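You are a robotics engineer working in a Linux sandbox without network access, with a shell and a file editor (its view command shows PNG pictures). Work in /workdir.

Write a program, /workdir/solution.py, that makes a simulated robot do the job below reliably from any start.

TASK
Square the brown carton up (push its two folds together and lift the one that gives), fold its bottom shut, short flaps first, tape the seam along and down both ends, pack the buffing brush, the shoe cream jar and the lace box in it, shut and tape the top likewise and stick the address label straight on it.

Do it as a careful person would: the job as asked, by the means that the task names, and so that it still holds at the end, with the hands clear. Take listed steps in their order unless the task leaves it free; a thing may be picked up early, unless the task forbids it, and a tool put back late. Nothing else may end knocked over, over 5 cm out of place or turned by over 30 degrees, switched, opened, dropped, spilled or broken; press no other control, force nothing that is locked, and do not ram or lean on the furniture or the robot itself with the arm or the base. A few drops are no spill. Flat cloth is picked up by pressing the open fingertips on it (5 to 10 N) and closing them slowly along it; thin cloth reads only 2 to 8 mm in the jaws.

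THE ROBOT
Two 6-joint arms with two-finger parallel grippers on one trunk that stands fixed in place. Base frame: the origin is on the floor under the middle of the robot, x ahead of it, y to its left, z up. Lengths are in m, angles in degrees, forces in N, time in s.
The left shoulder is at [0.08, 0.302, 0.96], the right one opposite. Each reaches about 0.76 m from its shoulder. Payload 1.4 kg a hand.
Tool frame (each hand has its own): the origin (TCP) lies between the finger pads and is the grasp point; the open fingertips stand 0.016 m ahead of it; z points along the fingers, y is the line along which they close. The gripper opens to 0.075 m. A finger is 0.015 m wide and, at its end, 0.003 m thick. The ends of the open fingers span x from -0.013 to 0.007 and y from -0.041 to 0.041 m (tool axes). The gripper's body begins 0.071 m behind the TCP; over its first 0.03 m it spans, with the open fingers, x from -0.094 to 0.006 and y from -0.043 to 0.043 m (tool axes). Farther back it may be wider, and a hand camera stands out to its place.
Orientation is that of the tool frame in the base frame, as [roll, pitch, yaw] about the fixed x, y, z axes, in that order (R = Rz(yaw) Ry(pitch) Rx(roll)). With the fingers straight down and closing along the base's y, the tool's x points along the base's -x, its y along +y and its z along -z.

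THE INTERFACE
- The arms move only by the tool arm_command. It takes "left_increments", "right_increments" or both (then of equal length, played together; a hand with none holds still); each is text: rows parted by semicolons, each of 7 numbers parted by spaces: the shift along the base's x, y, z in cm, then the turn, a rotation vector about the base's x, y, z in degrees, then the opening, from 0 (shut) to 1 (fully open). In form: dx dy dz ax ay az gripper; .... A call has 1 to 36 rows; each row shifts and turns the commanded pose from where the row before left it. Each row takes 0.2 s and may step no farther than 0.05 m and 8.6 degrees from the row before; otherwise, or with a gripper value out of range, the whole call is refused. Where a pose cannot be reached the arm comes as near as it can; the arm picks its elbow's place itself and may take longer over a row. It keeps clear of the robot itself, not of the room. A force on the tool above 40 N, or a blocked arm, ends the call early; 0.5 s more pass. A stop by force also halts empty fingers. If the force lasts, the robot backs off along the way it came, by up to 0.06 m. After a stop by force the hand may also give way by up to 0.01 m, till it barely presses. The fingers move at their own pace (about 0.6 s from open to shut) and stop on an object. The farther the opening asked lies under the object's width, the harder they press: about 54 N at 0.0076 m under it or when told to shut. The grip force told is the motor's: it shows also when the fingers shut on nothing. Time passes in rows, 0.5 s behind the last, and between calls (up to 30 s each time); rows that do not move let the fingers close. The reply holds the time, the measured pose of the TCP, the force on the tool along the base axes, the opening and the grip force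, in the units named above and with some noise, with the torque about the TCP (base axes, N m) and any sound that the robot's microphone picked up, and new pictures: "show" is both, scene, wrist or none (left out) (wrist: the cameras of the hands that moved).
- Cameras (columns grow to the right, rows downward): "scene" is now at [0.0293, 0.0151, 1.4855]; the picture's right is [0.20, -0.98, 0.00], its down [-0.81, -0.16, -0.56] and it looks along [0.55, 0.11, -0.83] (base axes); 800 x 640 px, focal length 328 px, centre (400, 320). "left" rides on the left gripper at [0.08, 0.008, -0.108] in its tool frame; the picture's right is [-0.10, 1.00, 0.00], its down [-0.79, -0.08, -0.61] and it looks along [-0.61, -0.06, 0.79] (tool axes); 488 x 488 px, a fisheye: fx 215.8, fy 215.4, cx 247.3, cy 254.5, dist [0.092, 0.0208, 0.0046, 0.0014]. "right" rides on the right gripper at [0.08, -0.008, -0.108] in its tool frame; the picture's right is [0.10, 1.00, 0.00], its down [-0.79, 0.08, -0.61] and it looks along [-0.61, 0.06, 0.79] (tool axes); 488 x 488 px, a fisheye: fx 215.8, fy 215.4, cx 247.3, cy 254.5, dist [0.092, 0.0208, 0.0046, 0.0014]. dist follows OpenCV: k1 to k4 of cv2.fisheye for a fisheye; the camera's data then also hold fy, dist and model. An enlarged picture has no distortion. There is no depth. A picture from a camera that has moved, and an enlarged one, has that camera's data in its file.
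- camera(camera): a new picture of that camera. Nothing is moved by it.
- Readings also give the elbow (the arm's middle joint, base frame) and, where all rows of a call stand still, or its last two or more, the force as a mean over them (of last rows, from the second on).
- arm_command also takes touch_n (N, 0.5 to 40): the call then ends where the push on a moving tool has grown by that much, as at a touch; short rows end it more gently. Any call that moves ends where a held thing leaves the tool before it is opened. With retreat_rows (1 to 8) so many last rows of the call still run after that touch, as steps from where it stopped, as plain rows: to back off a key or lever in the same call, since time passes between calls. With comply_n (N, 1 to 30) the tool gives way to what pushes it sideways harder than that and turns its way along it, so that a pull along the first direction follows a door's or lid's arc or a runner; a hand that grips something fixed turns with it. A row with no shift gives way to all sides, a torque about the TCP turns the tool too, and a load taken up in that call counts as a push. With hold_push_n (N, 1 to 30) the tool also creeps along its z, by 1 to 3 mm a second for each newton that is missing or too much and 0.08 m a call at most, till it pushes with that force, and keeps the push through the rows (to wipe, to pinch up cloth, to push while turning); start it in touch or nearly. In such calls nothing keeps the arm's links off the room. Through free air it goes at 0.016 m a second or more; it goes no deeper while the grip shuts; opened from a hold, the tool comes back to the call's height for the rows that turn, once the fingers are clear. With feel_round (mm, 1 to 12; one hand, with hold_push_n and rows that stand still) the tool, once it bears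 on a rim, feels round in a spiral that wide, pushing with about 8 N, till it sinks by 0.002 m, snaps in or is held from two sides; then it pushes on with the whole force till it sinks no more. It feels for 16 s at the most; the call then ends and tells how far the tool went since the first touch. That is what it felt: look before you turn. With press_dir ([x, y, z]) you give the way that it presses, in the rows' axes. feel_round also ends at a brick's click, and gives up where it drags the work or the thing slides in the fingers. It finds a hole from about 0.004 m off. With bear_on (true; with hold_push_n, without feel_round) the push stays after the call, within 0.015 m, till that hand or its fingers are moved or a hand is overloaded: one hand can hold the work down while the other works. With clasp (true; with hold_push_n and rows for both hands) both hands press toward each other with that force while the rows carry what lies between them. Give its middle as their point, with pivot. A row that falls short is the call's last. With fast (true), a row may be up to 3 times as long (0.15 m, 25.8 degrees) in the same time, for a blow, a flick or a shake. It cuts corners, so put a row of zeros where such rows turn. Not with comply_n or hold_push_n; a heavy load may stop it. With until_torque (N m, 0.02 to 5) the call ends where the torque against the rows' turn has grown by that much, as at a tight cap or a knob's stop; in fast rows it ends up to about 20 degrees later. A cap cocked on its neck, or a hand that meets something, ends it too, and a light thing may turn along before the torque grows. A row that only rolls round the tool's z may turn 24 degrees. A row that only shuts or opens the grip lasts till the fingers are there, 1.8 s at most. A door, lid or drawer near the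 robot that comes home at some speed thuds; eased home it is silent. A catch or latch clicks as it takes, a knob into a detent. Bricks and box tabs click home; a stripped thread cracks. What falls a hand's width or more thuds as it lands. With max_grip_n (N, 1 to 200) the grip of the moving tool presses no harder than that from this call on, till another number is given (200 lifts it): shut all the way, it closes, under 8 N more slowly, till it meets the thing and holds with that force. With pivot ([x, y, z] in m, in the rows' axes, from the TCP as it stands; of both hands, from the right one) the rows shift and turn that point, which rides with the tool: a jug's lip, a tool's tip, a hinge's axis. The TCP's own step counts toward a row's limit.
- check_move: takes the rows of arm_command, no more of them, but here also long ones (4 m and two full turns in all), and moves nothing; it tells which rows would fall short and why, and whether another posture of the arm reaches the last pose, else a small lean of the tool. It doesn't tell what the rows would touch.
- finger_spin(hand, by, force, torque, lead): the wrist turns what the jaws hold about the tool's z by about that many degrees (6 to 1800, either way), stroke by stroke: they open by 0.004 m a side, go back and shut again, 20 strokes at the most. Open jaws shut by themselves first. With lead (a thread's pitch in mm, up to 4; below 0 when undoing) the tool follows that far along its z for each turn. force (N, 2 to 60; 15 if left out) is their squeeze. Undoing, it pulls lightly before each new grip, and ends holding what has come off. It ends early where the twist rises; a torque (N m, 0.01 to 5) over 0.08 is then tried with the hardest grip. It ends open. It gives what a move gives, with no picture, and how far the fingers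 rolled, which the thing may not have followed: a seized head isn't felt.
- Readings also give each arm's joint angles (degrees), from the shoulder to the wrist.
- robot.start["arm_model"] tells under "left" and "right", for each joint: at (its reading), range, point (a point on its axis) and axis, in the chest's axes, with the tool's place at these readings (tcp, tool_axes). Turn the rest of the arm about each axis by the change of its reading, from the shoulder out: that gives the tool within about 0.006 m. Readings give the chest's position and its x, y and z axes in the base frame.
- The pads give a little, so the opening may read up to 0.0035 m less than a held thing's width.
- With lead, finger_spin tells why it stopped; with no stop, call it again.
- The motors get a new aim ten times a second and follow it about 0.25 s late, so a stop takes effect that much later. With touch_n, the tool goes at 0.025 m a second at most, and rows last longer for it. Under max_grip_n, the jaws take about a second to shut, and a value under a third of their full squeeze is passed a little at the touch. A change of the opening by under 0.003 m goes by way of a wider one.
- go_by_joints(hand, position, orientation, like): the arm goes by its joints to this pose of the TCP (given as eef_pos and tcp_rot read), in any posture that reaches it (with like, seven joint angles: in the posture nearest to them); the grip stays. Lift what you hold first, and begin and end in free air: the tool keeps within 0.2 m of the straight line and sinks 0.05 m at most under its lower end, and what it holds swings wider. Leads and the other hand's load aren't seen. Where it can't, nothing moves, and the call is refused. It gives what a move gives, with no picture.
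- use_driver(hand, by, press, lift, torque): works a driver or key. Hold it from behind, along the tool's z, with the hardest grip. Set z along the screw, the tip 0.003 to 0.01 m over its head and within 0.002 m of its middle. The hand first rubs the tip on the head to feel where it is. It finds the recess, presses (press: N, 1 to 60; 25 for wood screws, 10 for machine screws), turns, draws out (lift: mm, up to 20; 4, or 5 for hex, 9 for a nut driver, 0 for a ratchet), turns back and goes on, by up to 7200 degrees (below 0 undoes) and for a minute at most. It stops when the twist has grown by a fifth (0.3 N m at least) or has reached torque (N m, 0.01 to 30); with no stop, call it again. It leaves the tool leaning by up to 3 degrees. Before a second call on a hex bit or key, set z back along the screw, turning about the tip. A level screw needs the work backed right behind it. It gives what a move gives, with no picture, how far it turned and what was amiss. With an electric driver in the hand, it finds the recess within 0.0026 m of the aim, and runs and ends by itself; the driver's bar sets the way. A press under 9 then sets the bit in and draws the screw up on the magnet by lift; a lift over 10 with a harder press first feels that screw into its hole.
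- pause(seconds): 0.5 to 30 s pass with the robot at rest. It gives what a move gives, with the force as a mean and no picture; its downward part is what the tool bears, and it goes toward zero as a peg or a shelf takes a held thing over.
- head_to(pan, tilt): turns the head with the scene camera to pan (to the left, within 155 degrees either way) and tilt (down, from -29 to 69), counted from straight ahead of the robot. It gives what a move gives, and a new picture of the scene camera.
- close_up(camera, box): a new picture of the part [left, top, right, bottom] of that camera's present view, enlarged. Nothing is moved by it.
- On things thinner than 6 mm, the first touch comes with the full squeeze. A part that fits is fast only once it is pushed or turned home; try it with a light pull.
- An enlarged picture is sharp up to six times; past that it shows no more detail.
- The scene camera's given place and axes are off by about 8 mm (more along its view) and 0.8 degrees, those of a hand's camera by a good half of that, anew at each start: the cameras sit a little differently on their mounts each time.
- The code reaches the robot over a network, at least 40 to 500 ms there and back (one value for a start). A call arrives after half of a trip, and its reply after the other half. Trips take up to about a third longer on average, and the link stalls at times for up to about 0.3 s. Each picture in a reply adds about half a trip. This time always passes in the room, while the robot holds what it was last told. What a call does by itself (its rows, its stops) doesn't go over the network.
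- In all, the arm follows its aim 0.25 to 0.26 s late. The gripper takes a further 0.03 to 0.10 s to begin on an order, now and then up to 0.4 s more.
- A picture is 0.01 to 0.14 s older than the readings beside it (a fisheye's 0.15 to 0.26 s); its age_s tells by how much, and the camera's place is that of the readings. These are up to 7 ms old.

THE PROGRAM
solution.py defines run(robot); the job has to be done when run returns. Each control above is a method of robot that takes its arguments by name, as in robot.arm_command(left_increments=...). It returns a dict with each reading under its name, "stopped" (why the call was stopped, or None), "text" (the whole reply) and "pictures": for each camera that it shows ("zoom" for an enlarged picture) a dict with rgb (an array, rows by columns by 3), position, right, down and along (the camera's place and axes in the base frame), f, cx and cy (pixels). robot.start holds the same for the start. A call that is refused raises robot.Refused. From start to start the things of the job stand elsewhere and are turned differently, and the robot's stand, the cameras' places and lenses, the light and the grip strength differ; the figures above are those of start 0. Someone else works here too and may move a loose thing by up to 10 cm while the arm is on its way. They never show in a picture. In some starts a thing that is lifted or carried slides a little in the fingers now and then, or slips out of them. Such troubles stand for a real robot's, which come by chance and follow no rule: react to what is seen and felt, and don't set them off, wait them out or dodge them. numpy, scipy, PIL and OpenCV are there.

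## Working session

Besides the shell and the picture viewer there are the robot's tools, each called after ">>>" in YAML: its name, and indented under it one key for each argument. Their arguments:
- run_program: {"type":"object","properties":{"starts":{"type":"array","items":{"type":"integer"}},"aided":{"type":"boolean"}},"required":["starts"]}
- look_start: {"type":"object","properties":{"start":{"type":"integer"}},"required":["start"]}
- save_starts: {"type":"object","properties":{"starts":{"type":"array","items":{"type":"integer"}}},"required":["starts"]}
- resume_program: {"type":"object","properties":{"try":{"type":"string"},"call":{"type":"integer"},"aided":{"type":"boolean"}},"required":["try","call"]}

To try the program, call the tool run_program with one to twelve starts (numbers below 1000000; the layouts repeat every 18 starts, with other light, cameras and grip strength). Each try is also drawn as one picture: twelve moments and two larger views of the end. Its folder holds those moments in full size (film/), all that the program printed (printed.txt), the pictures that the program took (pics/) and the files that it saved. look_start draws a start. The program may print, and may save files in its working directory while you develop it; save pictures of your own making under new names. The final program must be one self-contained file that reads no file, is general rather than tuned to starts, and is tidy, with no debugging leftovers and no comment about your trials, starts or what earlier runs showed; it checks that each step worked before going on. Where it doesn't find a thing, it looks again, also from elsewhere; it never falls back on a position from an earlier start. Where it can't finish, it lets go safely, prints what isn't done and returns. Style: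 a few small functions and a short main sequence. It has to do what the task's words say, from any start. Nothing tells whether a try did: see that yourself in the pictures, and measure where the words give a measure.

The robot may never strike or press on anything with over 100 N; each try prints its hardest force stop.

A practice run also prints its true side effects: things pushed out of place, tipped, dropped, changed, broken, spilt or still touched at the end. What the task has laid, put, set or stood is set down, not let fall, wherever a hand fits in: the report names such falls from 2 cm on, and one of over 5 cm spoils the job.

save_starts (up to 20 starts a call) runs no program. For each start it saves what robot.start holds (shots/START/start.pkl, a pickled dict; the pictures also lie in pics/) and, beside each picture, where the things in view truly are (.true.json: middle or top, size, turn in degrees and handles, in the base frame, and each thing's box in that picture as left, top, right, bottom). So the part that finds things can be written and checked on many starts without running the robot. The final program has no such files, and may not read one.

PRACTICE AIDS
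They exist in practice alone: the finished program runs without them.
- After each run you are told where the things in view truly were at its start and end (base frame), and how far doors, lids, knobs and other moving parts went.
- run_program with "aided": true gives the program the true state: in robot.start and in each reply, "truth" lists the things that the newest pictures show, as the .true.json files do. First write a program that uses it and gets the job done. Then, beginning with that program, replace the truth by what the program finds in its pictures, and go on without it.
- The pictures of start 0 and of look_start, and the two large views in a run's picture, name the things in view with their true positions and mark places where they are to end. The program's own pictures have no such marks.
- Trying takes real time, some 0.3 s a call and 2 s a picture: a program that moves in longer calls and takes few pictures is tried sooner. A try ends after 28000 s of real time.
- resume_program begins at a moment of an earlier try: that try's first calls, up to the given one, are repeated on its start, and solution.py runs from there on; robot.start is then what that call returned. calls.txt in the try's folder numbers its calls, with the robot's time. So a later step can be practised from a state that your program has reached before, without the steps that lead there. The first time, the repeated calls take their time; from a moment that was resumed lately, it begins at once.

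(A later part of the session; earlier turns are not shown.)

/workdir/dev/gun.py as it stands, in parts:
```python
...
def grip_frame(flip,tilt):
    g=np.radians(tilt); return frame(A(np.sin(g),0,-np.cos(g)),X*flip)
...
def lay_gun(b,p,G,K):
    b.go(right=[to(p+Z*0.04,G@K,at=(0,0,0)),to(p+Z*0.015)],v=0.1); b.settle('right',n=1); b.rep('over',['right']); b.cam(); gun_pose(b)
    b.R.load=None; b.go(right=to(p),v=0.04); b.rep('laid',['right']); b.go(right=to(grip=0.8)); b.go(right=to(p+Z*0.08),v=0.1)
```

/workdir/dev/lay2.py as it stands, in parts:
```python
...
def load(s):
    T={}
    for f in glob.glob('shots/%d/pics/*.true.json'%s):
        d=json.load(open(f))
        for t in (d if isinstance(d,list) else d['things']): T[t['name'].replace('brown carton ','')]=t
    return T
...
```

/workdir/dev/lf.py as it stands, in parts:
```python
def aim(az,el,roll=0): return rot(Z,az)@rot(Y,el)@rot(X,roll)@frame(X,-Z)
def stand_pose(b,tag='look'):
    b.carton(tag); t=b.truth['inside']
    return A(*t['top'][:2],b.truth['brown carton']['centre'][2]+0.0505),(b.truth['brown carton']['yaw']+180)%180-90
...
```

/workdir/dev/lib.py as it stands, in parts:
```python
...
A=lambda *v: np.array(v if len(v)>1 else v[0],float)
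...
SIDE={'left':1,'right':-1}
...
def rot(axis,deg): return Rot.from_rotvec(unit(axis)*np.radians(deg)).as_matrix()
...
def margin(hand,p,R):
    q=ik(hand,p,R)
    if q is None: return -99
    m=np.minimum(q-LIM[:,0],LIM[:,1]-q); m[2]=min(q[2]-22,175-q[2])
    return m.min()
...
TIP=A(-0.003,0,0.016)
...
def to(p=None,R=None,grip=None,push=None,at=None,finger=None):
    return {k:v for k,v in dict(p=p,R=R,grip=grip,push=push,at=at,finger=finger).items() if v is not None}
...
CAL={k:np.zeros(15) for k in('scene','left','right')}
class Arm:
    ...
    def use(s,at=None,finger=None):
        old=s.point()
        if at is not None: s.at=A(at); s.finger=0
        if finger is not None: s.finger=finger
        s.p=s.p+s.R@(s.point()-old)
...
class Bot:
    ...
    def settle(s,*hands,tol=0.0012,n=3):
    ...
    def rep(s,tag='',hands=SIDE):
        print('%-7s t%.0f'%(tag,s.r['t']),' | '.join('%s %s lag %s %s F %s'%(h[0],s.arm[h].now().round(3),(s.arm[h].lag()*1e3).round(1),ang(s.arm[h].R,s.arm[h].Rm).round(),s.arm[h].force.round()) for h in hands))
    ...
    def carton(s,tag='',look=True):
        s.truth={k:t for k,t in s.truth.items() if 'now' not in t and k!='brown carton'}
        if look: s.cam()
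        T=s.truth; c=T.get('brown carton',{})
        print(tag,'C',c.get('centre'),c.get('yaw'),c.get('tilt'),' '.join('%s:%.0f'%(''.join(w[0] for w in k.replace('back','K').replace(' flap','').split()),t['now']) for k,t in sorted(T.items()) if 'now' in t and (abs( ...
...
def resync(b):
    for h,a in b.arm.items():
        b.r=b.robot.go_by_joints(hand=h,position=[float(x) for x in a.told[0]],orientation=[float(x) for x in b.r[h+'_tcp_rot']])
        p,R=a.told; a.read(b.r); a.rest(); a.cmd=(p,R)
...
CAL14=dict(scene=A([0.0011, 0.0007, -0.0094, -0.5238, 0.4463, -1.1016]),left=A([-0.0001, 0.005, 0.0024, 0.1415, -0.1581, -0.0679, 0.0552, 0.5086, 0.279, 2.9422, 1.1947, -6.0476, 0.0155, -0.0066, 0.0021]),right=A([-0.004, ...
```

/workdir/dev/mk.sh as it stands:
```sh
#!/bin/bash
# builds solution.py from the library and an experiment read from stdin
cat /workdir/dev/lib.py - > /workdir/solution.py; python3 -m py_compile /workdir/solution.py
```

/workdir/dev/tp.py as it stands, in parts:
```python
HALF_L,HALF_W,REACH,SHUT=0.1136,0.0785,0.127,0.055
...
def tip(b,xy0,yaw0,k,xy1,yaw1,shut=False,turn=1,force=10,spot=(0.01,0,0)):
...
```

View /workdir/v/lay0.png

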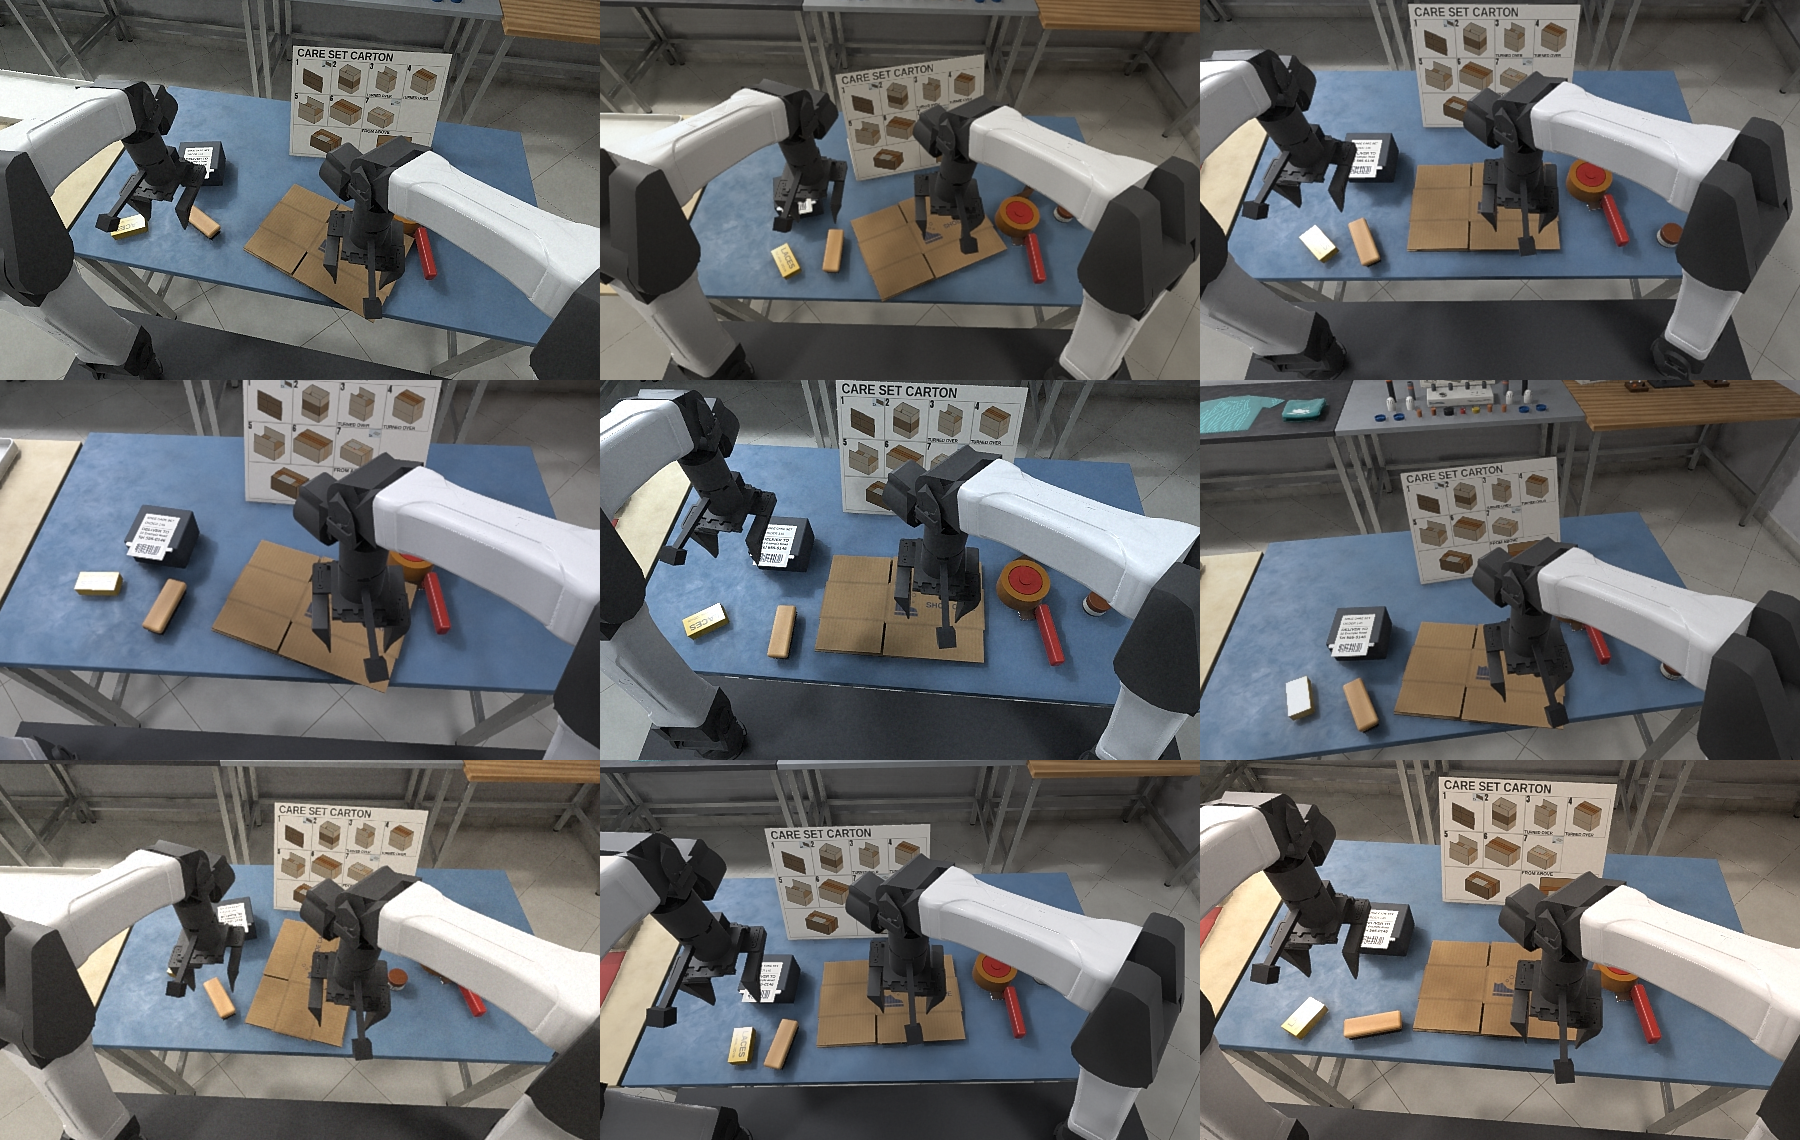

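```bash
cd /workdir; cat dev/lay2.py; cat dev/hand.py; cat dev/arms.py; ls runs/061_start14 runs/061_start14/pics | tail -30; tail -30 solution.py | tail -12; python3 -c "
import json
t=json.load(open('shots/14/pics/000_scene.true.json'))
t=t['things'] if isinstance(t,dict) else t
for x in t: print(x)
"
```

```text
import json,glob,numpy as np
from PIL import Image,ImageDraw
def load(s):
    T={}
    for f in glob.glob('shots/%d/pics/*.true.json'%s):
        d=json.load(open(f))
        for t in (d if isinstance(d,list) else d['things']): T[t['name'].replace('brown carton ','')]=t
    return T
def rect(c,sz,yaw):
    a=np.radians(yaw);u=np.array([np.cos(a),np.sin(a)]);v=np.array([-u[1],u[0]])
    return np.array([np.array(c[:2])+i*u*sz[0]/2+j*v*sz[1]/2 for i,j in((1,1),(1,-1),(-1,-1),(-1,1))])
S=420;M=Image.new('RGB',(3*500,6*260),'white');D=ImageDraw.Draw(M)
for s in range(18):
    T=load(s); w=T['back wall']; a=-np.array(w['axis'][:2]); l=np.array([-a[1],a[0]]); c=np.array(w['pivot'][:2])+l*0.185
    yaw=np.degrees(np.arctan2(a[1],a[0]))
    ox,oy=(s%3)*500+250,(s//3)*260+330
    P=lambda p:(ox-p[1]*S,oy-p[0]*S)
    D.polygon([P(p) for p in rect(c,(0.254,0.37),yaw)],outline='brown')
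    D.polygon([P(p) for p in rect(c,(0.1,0.37),yaw)],outline='orange')
    out='%2d c %.3f %.3f yaw %4.0f |'%(s,*c,yaw)
    for k,col in(('red tape gun','red'),('label feeder','black'),('buffing brush','green'),('lace box','gold'),('shoe cream jar','blue')):
        if k in T:
            t=T[k];D.polygon([P(p) for p in rect(t['centre'],t['size'],t['yaw'])],outline=col)
            out+=' %s %.2f %.2f %4.0f'%(k.split()[-1],*t['centre'][:2],t['yaw'])
    for x in(0.3,0.4,0.5,0.6,0.7): D.text(P((x,0.58)),str(x),fill='grey')
    D.ellipse([P((0.2,0))[0]-2,P((0.2,0))[1]-2,P((0.2,0))[0]+2,P((0.2,0))[1]+2],fill='grey')
    D.text((ox-240,oy-325),str(s),fill='red'); print(out)
M.save('v/a.png')
exec(open('/workdir/dev/lib.py').read())
def aim(az,el,roll=0): return rot(Z,az)@rot(Y,el)@rot(X,roll)@frame(X,-Z)
def hand_points(g=0,fingers=(1,-1),skip=0.03):
    P=[]
    for z in np.linspace(0.016-skip,-0.055,6):
        u=(0.016-z)/0.071; t=0.003+0.027*u; xb=-0.013-0.075*(0.55*u+0.45*u*u)
        for f in fingers:
            for x in np.linspace(xb,0.007,5):
                for y in(g/2,g/2+t/2,g/2+t): P.append((x,f*y,z,0))
    for x in np.linspace(-0.094,0.006,7):
        for y in np.linspace(-0.043,0.043,7):
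            for z in(-0.071,-0.086,-0.101): P.append((x,y,z,0))
    for z in np.linspace(-0.11,-0.17,5): P.append((-0.044,0,z,0.034))
    P.append((-0.044,0,-0.1663,0.05)); P.append((0.08,0,-0.108,0.02))
    for t in np.linspace(0,1,8): P.append((*(A(-0.015,0,-0.15)*(1-t)+t*A(0.08,0,-0.108)),0.006))
    return np.array(P)
def panels(c,yaw,left=0,right=0,far=0,near=0,height=0.105):
    """boxes (centre, R, half) of a standing carton whose long hinge line centre is c"""
    F=rot(Z,yaw); out=[]
    for s,th in((1,far),(-1,near)):
        Q=rot(Y,-s*th); out.append((c+F@(X*s*0.0765+Q@Z*0.038),F@Q,A(0.002,0.111,0.038))); out.append((c+F@A(s*0.0765,0,-0.088),F,A(0.002,0.113,0.088)))
    for s,th in((1,left),(-1,right)):
        Q=rot(X,s*th); out.append((c+F@(A(0,s*0.1117,-0.004)+Q@Z*0.038),F@Q,A(0.073,0.002,0.038))); out.append((c+F@A(0,s*0.1117,-0.09),F,A(0.078,0.002,0.086)))
    return out
def clear(P,tcp,R,boxes):
    W=tcp+P[:,:3]@R.T; best=(W[:,2]-P[:,3]).min()-TABLE
    for c,Q,h in boxes:
        d=abs((W-c)@Q)-h; best=min(best,(np.linalg.norm(np.maximum(d,0),axis=1)+np.minimum(d.max(1),0)-P[:,3]).min())
    return best*1e3
def search(h,yaw,cases,g=0,azs=range(-180,180,10),els=range(20,91,5),rolls=range(-90,91,15),top=4,at=TIP,skip=0.03):
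    P=hand_points(g,skip=skip); out=[]; F=rot(Z,yaw)
    for az in azs:
        for el in els:
            for roll in rolls:
                R=F@aim(az,el,roll); m=min(margin(h,p-R@at,R) for p,_ in cases)
                if m<5: continue
                cl=min(clear(P,p-R@at,R,bx) for p,bx in cases); out.append((round(min(m,cl),1),round(m),round(cl),az,el,roll))
    out.sort(reverse=True); return out[:top]
exec(open('/workdir/dev/lib.py').read()); exec(open('/workdir/dev/lf.py').read()); exec(open('/workdir/dev/gun.py').read())
import itertools
def seg(a,b,r,n=6): return [(*(a+(b-a)*t),r) for t in np.linspace(0,1,n)]
def balls(hand,p,R):
    q=ik(hand,p,R)
    if q is None: return None
    s=SIDE[hand]; j1,j2,j4,j5,j6,j7=np.radians(q)
    e=A(np.cos(j1),-s*np.sin(j1),0); up=lambda t: np.sin(t)*e+np.cos(t)*Z
    sh=A(0.06,0.3*s,0.96)+0.02*e; el=sh+0.264*up(j2); e2=el+0.06*up(j2+j4-np.pi/2); w5=e2+0.245*up(j2+j4); w6=w5+0.074*up(j2+j4+j5)
    P=lambda *v: p+R@A(v)
    B=seg(sh,el,0.045)+seg(e2,w5,0.04,8)+seg(w5,w6,0.045,3)+seg(w6,P(-0.044,0,-0.11),0.038,3)
    B+=[(*P(x,y,-0.085),0.025) for x in(-0.07,-0.02) for y in(-0.02,0.02)]+seg(P(-0.04,0,-0.05),P(-0.012,0,-0.01),0.02,3)+[(*P(-0.003,0,0.008),0.008)]
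    B+=seg(P(0,0,-0.14),P(0.07,0,-0.115),0.01,3)+[(*P(0.08,0,-0.108),0.02)]
    return np.array(B)
def gun_balls(roller,G):
    P=lambda *v: roller+G@(A(v)-ROLLER)
    B=[(*P(0.037+0.03*np.cos(a),0.0085+0.03*np.sin(a),0),0.032) for a in np.radians(range(0,360,45))]
    return np.array(B+seg(P(-0.02,-0.018,0),P(-0.14,-0.018,0),0.017)+seg(P(0.08,-0.03,0),P(0.1415,-0.05,0),0.03,3)+[(*P(-0.03,0.03,-0.02),0.02)])
def gap(a,b): return (np.linalg.norm(a[:,None,:3]-b[None,:,:3],axis=2)-a[:,None,3]-b[None,:,3]).min()
K=grip_frame(1,10); AT=K.T@(ROLLER-GRIP)
def right_at(c,yaw,l,h,e):
    u=rot(Z,yaw)@Y; G=gun_R(u,e); p=c+u*l+Z*h; T=G@K; return p-T@AT,T,gun_balls(p,G)
273_scene.json
273_scene.png
275_scene.json
275_scene.png
277_scene.json
277_scene.png
278_scene.json
278_scene.png
279_zoom.json
279_zoom.png
281_scene.json
281_scene.png
283_scene.json
283_scene.png
285_scene.json
285_scene.png
287_scene.json
287_scene.png
289_scene.json
289_scene.png
291_scene.json
291_scene.png
296_scene.json
296_scene.png
297_zoom.json
297_zoom.png
298_left.json
298_left.png
299_zoom.json
299_zoom.png
    b.go([to(spot+Z*0.012),to(spot),to(push=-Z*11)],v=0.06); b.rep('hold')
    show('end')
    step(0.105,0.015,46,0,2,1); step(0.108,0.016,46,0,0,1); step(0.12,0.015,46,-30,0,1); step(0.128,0.004,46,-60,0,2); step(0.1256,-0.01,46,-90,0.5,2)
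    for h in(-0.012,-0.03,-0.05): step(0.1256,h,46,-90,3,2)
    show('down'); step(0.1256,-0.05,46,-90,0,1)
    for l,e in((0.128,55),(0.135,62),(0.15,62),(0.17,62),(0.19,62)): step(l,-0.05,e,-90,0,1)
    b.go(right=at(0.19,0.05,62),v=0.08); b.go([to(push=0),to(spot+Z*0.03-T[:,2]*0.08)]); b.go(right=[at(0,0.07,80),at(-0.2,0.08,88)]); b.go(to(c+u*0.25+F@X*0.04,F@aim(-100,25),1,at=(0,0,0))); b.carton('away'); b.zoom('scene',c,75,b.last)
    b.zoom('left',c+u*0.11-Z*0.03,100)
def run(robot):
    CAL.update(CAL14); b=Bot(robot); resync(b); b.truth.setdefault('red tape gun',dict(centre=[0.491,-0.479,0.769],yaw=-105,tilt=0))
    longs(b,(0.45,-0.11),42); c,yaw=stand_pose(b); b.rep()
    if b.truth['back bottom flap']['now']>88: tape(b,c,yaw)
{'name': 'buffing brush', 'centre': [0.392, 0.166, 0.757], 'size': [0.12, 0.042, 0.034], 'yaw': -3.0, 'tilt': 0, 'foot_top_z': [0.74, 0.774], 'box': [278, 321, 300, 369]}
{'name': 'brown carton inside', 'top': [0.372, -0.023, 0.818], 'size': [0.208, 0.138], 'yaw': -85.0}
{'name': 'shoe cream jar', 'centre': [0.402, -0.534, 0.76], 'size': [0.052, 0.052, 0.041], 'yaw': -166.0, 'tilt': 0, 'foot_top_z': [0.74, 0.781], 'box': [559, 291, 565, 306]}
{'name': 'lace box', 'centre': [0.396, 0.291, 0.752], 'size': [0.085, 0.045, 0.024], 'yaw': 132.0, 'tilt': 0, 'foot_top_z': [0.74, 0.764], 'box': [212, 338, 252, 369]}
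{'name': 'address label', 'centre': [0.518, 0.237, 0.815], 'size': [0.076, 0.114, 0.0], 'yaw': -98.0, 'tilt': 0, 'foot_top_z': [0.814, 0.816]}
{'name': 'brown carton back bottom flap', 'centre': [0.341, -0.176, 0.751], 'handles': [[0.314, -0.214, 0.751]], 'moves': 'turns', 'axis': [0.08, -1.0, 0.0], 'pivot': [0.379, -0.173, 0.751], 'now': 0.0, 'shut_open': [90.0, 0.0], 'box': [391, 320, 487, 368]}
{'name': 'brown carton front bottom flap', 'centre': [0.328, -0.027, 0.742], 'handles': [[0.295, 0.006, 0.742]], 'moves': 'turns', 'axis': [-0.08, 1.0, 0.0], 'pivot': [0.366, -0.023, 0.742], 'now': 0.0, 'shut_open': [90.0, 0.0], 'box': [333, 340, 425, 385]}
{'name': 'brown carton left bottom flap', 'centre': [0.329, 0.009, 0.748], 'handles': [[0.301, -0.018, 0.749]], 'moves': 'turns', 'axis': [0.08, -1.0, 0.03], 'pivot': [0.367, 0.012, 0.748], 'now': 0.0, 'shut_open': [90.0, 0.0], 'box': [327, 338, 395, 383]}
{'name': 'brown carton back wall', 'centre': [0.429, -0.169, 0.751], 'moves': 'turns', 'axis': [-1.0, -0.08, 0.0], 'pivot': [0.439, -0.278, 0.749], 'now': 178.0, 'shut_open': [90.0, 0.0], 'box': [382, 285, 477, 339]}
{'name': 'brown carton left wall', 'centre': [0.413, 0.016, 0.748], 'moves': 'turns', 'axis': [-1.0, -0.08, 0.0], 'pivot': [0.42, -0.059, 0.749], 'now': 2.0, 'shut_open': [90.0, 0.0], 'box': [320, 305, 388, 353]}
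{'name': 'brown carton back top flap', 'centre': [0.518, -0.161, 0.751], 'handles': [[0.547, -0.158, 0.751]], 'moves': 'turns', 'axis': [-0.08, 1.0, 0.0], 'pivot': [0.48, -0.164, 0.751], 'now': 0.0, 'shut_open': [90.0, 0.0], 'box': [386, 263, 462, 301]}
{'name': 'brown carton front top flap', 'centre': [0.505, -0.012, 0.742], 'handles': [[0.535, -0.009, 0.742]], 'moves': 'turns', 'axis': [0.08, -1.0, 0.0], 'pivot': [0.467, -0.015, 0.742], 'now': 0.0, 'shut_open': [90.0, 0.0]}
{'name': 'brown carton left top flap', 'centre': [0.498, 0.023, 0.748], 'handles': [[0.528, 0.026, 0.748]], 'moves': 'turns', 'axis': [-0.08, 1.0, -0.03], 'pivot': [0.46, 0.02, 0.748], 'now': 0.0, 'shut_open': [90.0, 0.0], 'box': [321, 280, 377, 318]}
{'name': 'label feeder', 'centre': [0.543, 0.233, 0.777], 'size': [0.12, 0.118, 0.075], 'yaw': -98.0, 'tilt': 0, 'foot_top_z': [0.74, 0.815], 'box': [224, 263, 237, 301]}
{'name': 'red tape gun', 'centre': [0.556, -0.381, 0.769], 'size': [0.307, 0.125, 0.058], 'yaw': 8.0, 'tilt': 0, 'foot_top_z': [0.74, 0.798], 'handles': [[0.465, -0.411, 0.769]], 'box': [466, 239, 534, 305]}
{'name': 'leaflet', 'centre': [0.736, -0.05, 0.873], 'size': [0.42, 0.193, 0.265], 'yaw': -89.0, 'tilt': 0, 'foot_top_z': [0.74, 1.005], 'box': [260, 119, 444, 264]}
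```

```bash
cd /workdir; tail -12 runs/061_start14/calls.txt | cut -c1-200; python3 dev/mont.py 061_start14 '29[6-9]_' 2 700; cat dev/mont.py
```

```text
258 399.4 s arm_command
259 399.8 s camera
260 401.4 s arm_command
261 401.7 s camera
262 404.2 s arm_command
263 406.5 s arm_command
264 410.5 s arm_command
265 412.6 s arm_command
266 413.0 s camera
267 413.5 s close_up
268 414.1 s camera
269 414.6 s close_up
/workdir/runs/061_start14 4 (1400, 1400)
import sys,glob,re
from PIL import Image,ImageDraw
# mont.py RUN pattern cols width [from] [to]; scene pictures are cropped to the work area
run=sorted(glob.glob('/workdir/runs/%s*'%sys.argv[1]))[-1] if sys.argv[1]!='-' else sorted(glob.glob('/workdir/runs/*'),key=lambda s:int(s.split('/')[-1].split('_')[0]))[-1]
fs=sorted((f for f in glob.glob(run+'/pics/*.png') if re.search(sys.argv[2],f.split('/')[-1])),key=lambda f:int(f.split('/')[-1].split('_')[0]))
cols=int(sys.argv[3]);w=int(sys.argv[4])
a=int(sys.argv[5]) if len(sys.argv)>5 else 0; b=int(sys.argv[6]) if len(sys.argv)>6 else None
fs=fs[a:b]
ims=[Image.open(f).convert('RGB') for f in fs]; ims=[i.crop((200,130,600,450)) if 'scene' in f else i for i,f in zip(ims,fs)]
ims=[i.resize((w,i.height*w//i.width),Image.LANCZOS) for i in ims]
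h=max(i.height for i in ims)
M=Image.new('RGB',(cols*w,h*((len(ims)+cols-1)//cols)))
for i,(im,f) in enumerate(zip(ims,fs)):
    ImageDraw.Draw(im).text((3,3),f.split('/')[-1][:-4],fill=(255,255,0)); M.paste(im,((i%cols)*w,(i//cols)*h))
M.save('/workdir/v/m.png'); print(run,len(fs),M.size)
```

View /workdir/v/m.png

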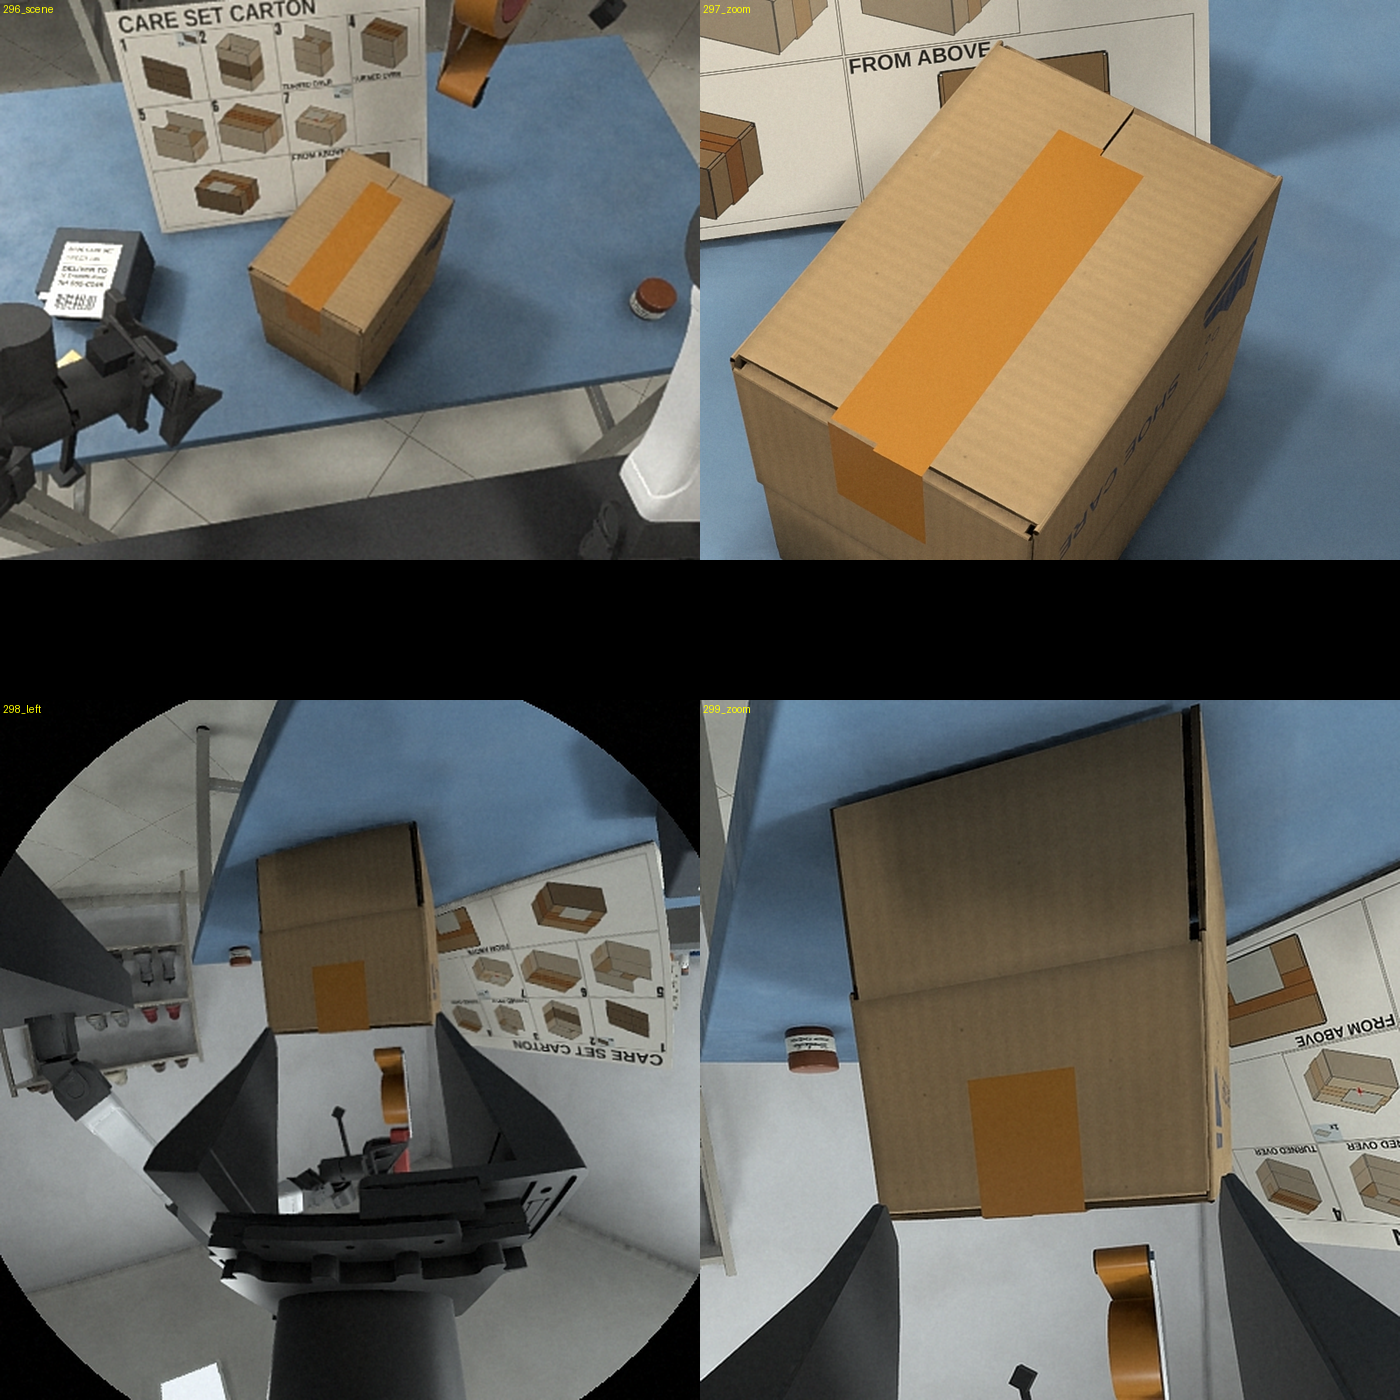

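```bash
cd /workdir; cat > dev/fp.py <<'E'
def stow_gun(b,K,c,yaw):
    G=rot(Z,yaw); b.R.use((0,0,0)); b.R.load=(4,K.T@(GUN_COM-GRIP))
    b.go(right=[to(A(0.42,-0.40,0.92),rot(Z,-140)@K),to(c+G@GRIP+Z*0.08,G@K)]); lay_gun(b,c+G@GRIP,G,K)
def slide(b,c0,yaw0,xy,yaw1,force=5):
    c1=A(*xy,c0[2])
    def pose(h,t,style,out=0,push=0,up=0):
        s=SIDE[h]; F=rot(Z,yaw0+(yaw1-yaw0)*t); o=F@Y*s
        return to(c0+(c1-c0)*t+Z*(up-0.05)+o*(HALF_L+out),F@aim(-s*style[0],style[1]),0,at=TIP,push=-o*push)
    marks=[(0,0.04,0,0.08),(0,0),(0.5,0),(1,0),(1,0.04,0,0.08)]
    def score(h,style): return min(margin(h,w['p']-w['R']@TIP,w['R']) for w in (pose(h,m[0],style,*m[1:]) for m in marks))
    style={h:max(((p,i) for p in(50,60,75,90,105) for i in(30,40,50)),key=lambda s:score(h,s)) for h in SIDE}
    print(style,[round(score(h,style[h])) for h in SIDE])
    def go(*steps,**kw): b.go(*[[pose(h,t,style[h],*rest) for t,*rest in steps] for h in SIDE],**kw)
    go((0,0.05,0,0.08),(0,0.02),w=60); b.settle('left','right',n=1); go((0,0),(0,0,force),v=0.04); b.rep('clasp')
    go(*[(t,0,force) for t in np.linspace(0,1,5)],v=0.08,w=20); b.rep('slid'); stand_pose(b,'slid')
    go((1,0),(1,0.04),(1,0.05,0,0.08),v=0.1); stand_pose(b,'free')
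E
(cat dev/lf.py dev/gun.py dev/tp.py dev/fp.py; cat <<'E'
def run(robot):
    CAL.update(CAL14); b=Bot(robot); resync(b)
    stow_gun(b,grip_frame(1,10),A(0.491,-0.479,0.769),-105)
    b.go(right=to(A(0.42,-0.38,0.95),aim(45,60),0,at=TIP),w=70)
    c,yaw=stand_pose(b); slide(b,c,yaw,(0.40,0),0)
    c,yaw=stand_pose(b); tip(b,c[:2],yaw,1,(0.40,0),0,shut=True)
    b.carton('k2'); print(b.truth['inside'],b.truth['brown carton'])
E
) | dev/mk.sh; cat dev/tp.py | head -3
```

```text
HALF_L,HALF_W,REACH,SHUT=0.1136,0.0785,0.127,0.055
def box_R(yaw,k): return rot(Z,yaw)@rot(Y,90*k)
def rest_height(R,shut): return TABLE+abs(R[2,2])*HALF_W+max(R[2,0]*(SHUT if shut else REACH),-R[2,0]*REACH)
```

>>> resume_program:
  try: "061_start14"
  call: 269
  aided: true

```text
start 14: the program crashed; ended at 434 s after 11 calls; force stops 0; side effects: none; picture: runs/062_start14/film.png
truly, at the start (base frame, m): buffing brush middle [0.392, 0.166, 0.757], turned -3.0 degrees; brown carton inside top [0.372, -0.023, 0.818], turned -85.0 degrees; shoe cream jar middle [0.402, -0.534, 0.76], turned -166.0 degrees; lace box middle [0.396, 0.291, 0.752], turned 132.0 degrees; address label middle [0.518, 0.237, 0.815], turned -98.0 degrees; brown carton back bottom flap middle [0.341, -0.176, 0.751], turned to 0.0 degrees (shut 90.0, open 0.0); brown carton front bottom flap middle [0.328, -0.027, 0.742], turned to 0.0 degrees (shut 90.0, open 0.0); brown carton left bottom flap middle [0.329, 0.009, 0.748], turned to 0.0 degrees (shut 90.0, open 0.0); brown carton back wall middle [0.429, -0.169, 0.751], turned to 178.0 degrees (shut 90.0, open 0.0); brown carton left wall middle [0.413, 0.016, 0.748], turned to 2.0 degrees (shut 90.0, open 0.0); brown carton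 back top flap middle [0.518, -0.161, 0.751], turned to 0.0 degrees (shut 90.0, open 0.0); brown carton front top flap middle [0.505, -0.012, 0.742], turned to 0.0 degrees (shut 90.0, open 0.0); brown carton left top flap middle [0.498, 0.023, 0.748], turned to 0.0 degrees (shut 90.0, open 0.0); label feeder middle [0.543, 0.233, 0.777], turned -98.0 degrees; red tape gun middle [0.556, -0.381, 0.769], turned 8.0 degrees; leaflet middle [0.736, -0.05, 0.873], turned -89.0 degrees
truly, at the end (base frame, m): brown carton middle [0.433, -0.147, 0.866], turned -40.0 degrees; buffing brush middle [0.359, 0.426, 0.757], turned -6.0 degrees; brown carton inside top [0.482, -0.089, 0.911], turned -40.0 degrees; shoe cream jar middle [0.392, -0.53, 0.761], turned -167.0 degrees; lace box middle [0.396, 0.291, 0.752], turned 132.0 degrees; address label middle [0.516, 0.245, 0.815], turned -102.0 degrees; brown carton left wall middle [0.4, -0.018, 0.866], turned to 87.6 degrees (shut 90.0, open 0.0); brown carton left bottom flap middle [0.428, -0.044, 0.914], turned to 88.7 degrees (shut 90.0, open 0.0); brown carton left top flap middle [0.4, -0.018, 0.782], turned to 0.7 degrees (shut 90.0, open 0.0); red tape gun middle [0.485, -0.472, 0.769], turned -105.0 degrees; brown carton back bottom flap middle [0.517, -0.057, 0.94], turned to 53.2 degrees (shut 90.0, open 0.0); brown carton front bottom flap middle [0.452, -0.124, 0.94], turned to 53.2 degrees (shut 90.0, open 0.0); brown carton back wall middle [0.537, -0.034, 0.866], turned to 92.4 degrees (shut 90.0, open 0.0); brown carton right bottom flap middle [0.542, -0.137, 0.914], turned to 88.7 degrees (shut 90.0, open 0.0); brown carton right wall middle [0.57, -0.163, 0.866], turned to 87.6 degrees (shut 90.0, open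 0.0); brown carton front top flap middle [0.433, -0.146, 0.778], turned to 1.6 degrees (shut 90.0, open 0.0)
truly, parts that move: brown carton back bottom flap turns from 90 (shut) to 0 (open) degrees: 0 at the start, 0 to 90.3 on the way, 53.2 at the end; brown carton front bottom flap turns from 90 (shut) to 0 (open) degrees: 0 at the start, -0.7 to 90.5 on the way, 53.2 at the end; brown carton left bottom flap turns from 90 (shut) to 0 (open) degrees: 0 at the start, 0 to 93.1 on the way, 88.7 at the end; brown carton back wall turns from 90 (shut) to 0 (open) degrees: 178 at the start, 90.2 to 178 on the way, 92.4 at the end; brown carton left wall turns from 90 (shut) to 0 (open) degrees: 2 at the start, 2 to 89.8 on the way, 87.6 at the end; brown carton back top flap turns from 90 (shut) to 0 (open) degrees: 0 at the start, -1.3 to 1.7 on the way, 0.2 at the end; brown carton front top flap turns from 90 (shut) to 0 (open) degrees: 0 at the start, 0 to 2 on the way, 1.6 at the end; brown carton left top flap turns from 90 (shut) to 0 (open) degrees: 0 at the start, 0 to 0.8 on the way, 0.7 at the end
over    t426 r [ 0.485 -0.428  0.781] lag [ 1.  -0.8  1.4] [-0. -0. -0.] F [-6. -0. -4.]
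gun [0.488, -0.478, 0.789] -105.0 4
laid    t428 r [ 0.482 -0.424  0.764] lag [ 4.2 -4.5  2.6] [-1. -1.  0.] F [-2.  0.  4.]
look C [0.433, -0.147, 0.866] -40.0 90 Kb:53 Kw:92 fb:53 ft:2 lb:89 lw:88 rb:89 rw:88
{'left': (60, 50), 'right': (50, 30)} [49, -99]
Traceback (most recent call last):
  File "solution.py", line 298, in run
    c,yaw=stand_pose(b); slide(b,c,yaw,(0.40,0),0)
                         ~~~~~^^^^^^^^^^^^^^^^^^^^
  File "solution.py", line 291, in slide
    go((0,0.05,0,0.08),(0,0.02),w=60); b.settle('left','right',n=1); go((0,0),(0,0,force),v=0.04); b.rep('clasp')
    ~~^^^^^^^^^^^^^^^^^^^^^^^^^^^^^^^
  File "solution.py", line 290, in go
    def go(*steps,**kw): b.go(*[[pose(h,t,style[h],*rest) for t,*rest in steps] for h in SIDE],**kw)
                         ~~~~^^^^^^^^^^^^^^^^^^^^^^^^^^^^^^^^^^^^^^^^^^^^^^^^^^^^^^^^^^^^^^^^^^^^^^^
  File "solution.py", line 115, in go
    rows[h].append(a.row())
                   ~~~~~^^
  File "solution.py", line 83, in row
    if q is None: raise RuntimeError('%s out of reach %s'%(s.hand,s.p))
                  ^^^^^^^^^^^^^^^^^^^^^^^^^^^^^^^^^^^^^^^^^^^^^^^^^^^^^
RuntimeError: right out of reach [ 0.5538 -0.2473  0.9475]
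```

```bash
cd /workdir; cat runs/062_start14/printed.txt | head -20; tail -22 runs/061_start14/printed.txt | cut -c1-220; python3 dev/mont.py 062_start14 'scene' 3 600
```

```text
over    t426 r [ 0.485 -0.428  0.781] lag [ 1.  -0.8  1.4] [-0. -0. -0.] F [-6. -0. -4.]
gun [0.488, -0.478, 0.789] -105.0 4
laid    t428 r [ 0.482 -0.424  0.764] lag [ 4.2 -4.5  2.6] [-1. -1.  0.] F [-2.  0.  4.]
look C [0.433, -0.147, 0.866] -40.0 90 Kb:53 Kw:92 fb:53 ft:2 lb:89 lw:88 rb:89 rw:88
{'left': (60, 50), 'right': (50, 30)} [49, -99]
Traceback (most recent call last):
  File "solution.py", line 298, in run
    c,yaw=stand_pose(b); slide(b,c,yaw,(0.40,0),0)
                         ~~~~~^^^^^^^^^^^^^^^^^^^^
  File "solution.py", line 291, in slide
    go((0,0.05,0,0.08),(0,0.02),w=60); b.settle('left','right',n=1); go((0,0),(0,0,force),v=0.04); b.rep('clasp')
    ~~^^^^^^^^^^^^^^^^^^^^^^^^^^^^^^^
  File "solution.py", line 290, in go
    def go(*steps,**kw): b.go(*[[pose(h,t,style[h],*rest) for t,*rest in steps] for h in SIDE],**kw)
                         ~~~~^^^^^^^^^^^^^^^^^^^^^^^^^^^^^^^^^^^^^^^^^^^^^^^^^^^^^^^^^^^^^^^^^^^^^^^
  File "solution.py", line 115, in go
end C [0.407, -0.164, 0.866] -41.0 90 Kb:90 Kw:92 fb:90 ft:1 lb:91 lw:88 rb:92 rw:88
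   >> t377 ['heard: rip']
   l  105 h  15 at [ -2. 104.  16.] true [ -2. 102.  15.] T 1.9 side -2.0 felt [-1.3  1.5 -2.7] C [ 8.  0. -5.]
   l  108 h  16 at [ -2. 115.  13.] true [ -2. 114.  11.] T 0.5 side -0.4 felt [ 0.3 -0.2 -1.2] C [ 8.  0. -5.]
   l  120 h  15 at [  0. 126.   9.] true [  0. 123.   9.] T 0.1 side -0.0 felt [-0.6  0.1  0.7] C [ 8.  0. -5.]
   l  128 h   4 at [  1. 132.   4.] true [  2. 128.   4.] T 0.0 side -0.3 felt [ 0.6 -0.7 -0.5] C [ 8.  0. -5.]
   l  126 h -10 at [  1. 127.  -9.] true [  2. 125.  -8.] T 0.0 side -0.4 felt [-0.  -0.8 -0.4] C [ 8.  0. -5.]
   l  126 h -12 at [  3. 129. -11.] true [  1. 124.  -9.] T 0.0 side -1.0 felt [-0.6 -3.3 -0.1] C [ 8.  0. -5.]
   >> t387 ['heard: rip']
   l  126 h -30 at [  2. 129. -32.] true [  0. 127. -32.] T 0.0 side -1.9 felt [-1.6 -3.   0.7] C [ 8.  0. -5.]
   >> t389 ['heard: rip']
   l  126 h -50 at [  0. 129. -53.] true [ -1. 125. -52.] T 0.0 side -2.6 felt [-2.2 -3.1  0.7] C [ 8.  0. -5.]
down C [0.407, -0.164, 0.866] -41.0 90 Kb:90 Kw:92 fb:90 lb:90 lw:88 rb:91 rw:88
   l  126 h -50 at [ -5. 127. -57.] true [ -6. 124. -58.] T 0.0 side -2.4 felt [-2.  -0.4  0.7] C [ 8.  0. -5.]
   l  128 h -50 at [ -7. 132. -57.] true [ -8. 131. -59.] T 0.1 side -1.7 felt [-0.1 -1.4 -0.9] C [ 8.  0. -5.]
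   l  135 h -50 at [ -5. 138. -54.] true [ -4. 137. -56.] T 0.3 side -1.2 felt [-0.1 -0.8 -0.9] C [ 8.  0. -5.]
   l  150 h -50 at [ -8. 147. -59.] true [ -8. 143. -62.] T 0.0 side -1.0 felt [-1.7  0.4  1.4] C [ 8.  0. -5.]
   l  170 h -50 at [ -5. 168. -54.] true [ -5. 166. -57.] T 0.2 side -0.5 felt [-0.4 -0.1  0. ] C [ 8.  0. -5.]
   l  190 h -50 at [ -6. 188. -56.] true [ -4. 185. -58.] T 0.1 side -0.1 felt [-0.2  0.1  0.5] C [ 8.  0. -5.]
   >> t404 ['the left forearm leant on something, up to 8 N']
   >> t406 ['the left forearm leant on something, up to 9 N', 'heard: snap']
away C [0.407, -0.164, 0.866] -41.0 90 Kb:90 Kw:92 fb:90 lb:90 lw:88
/workdir/runs/062_start14 2 (1800, 480)
```

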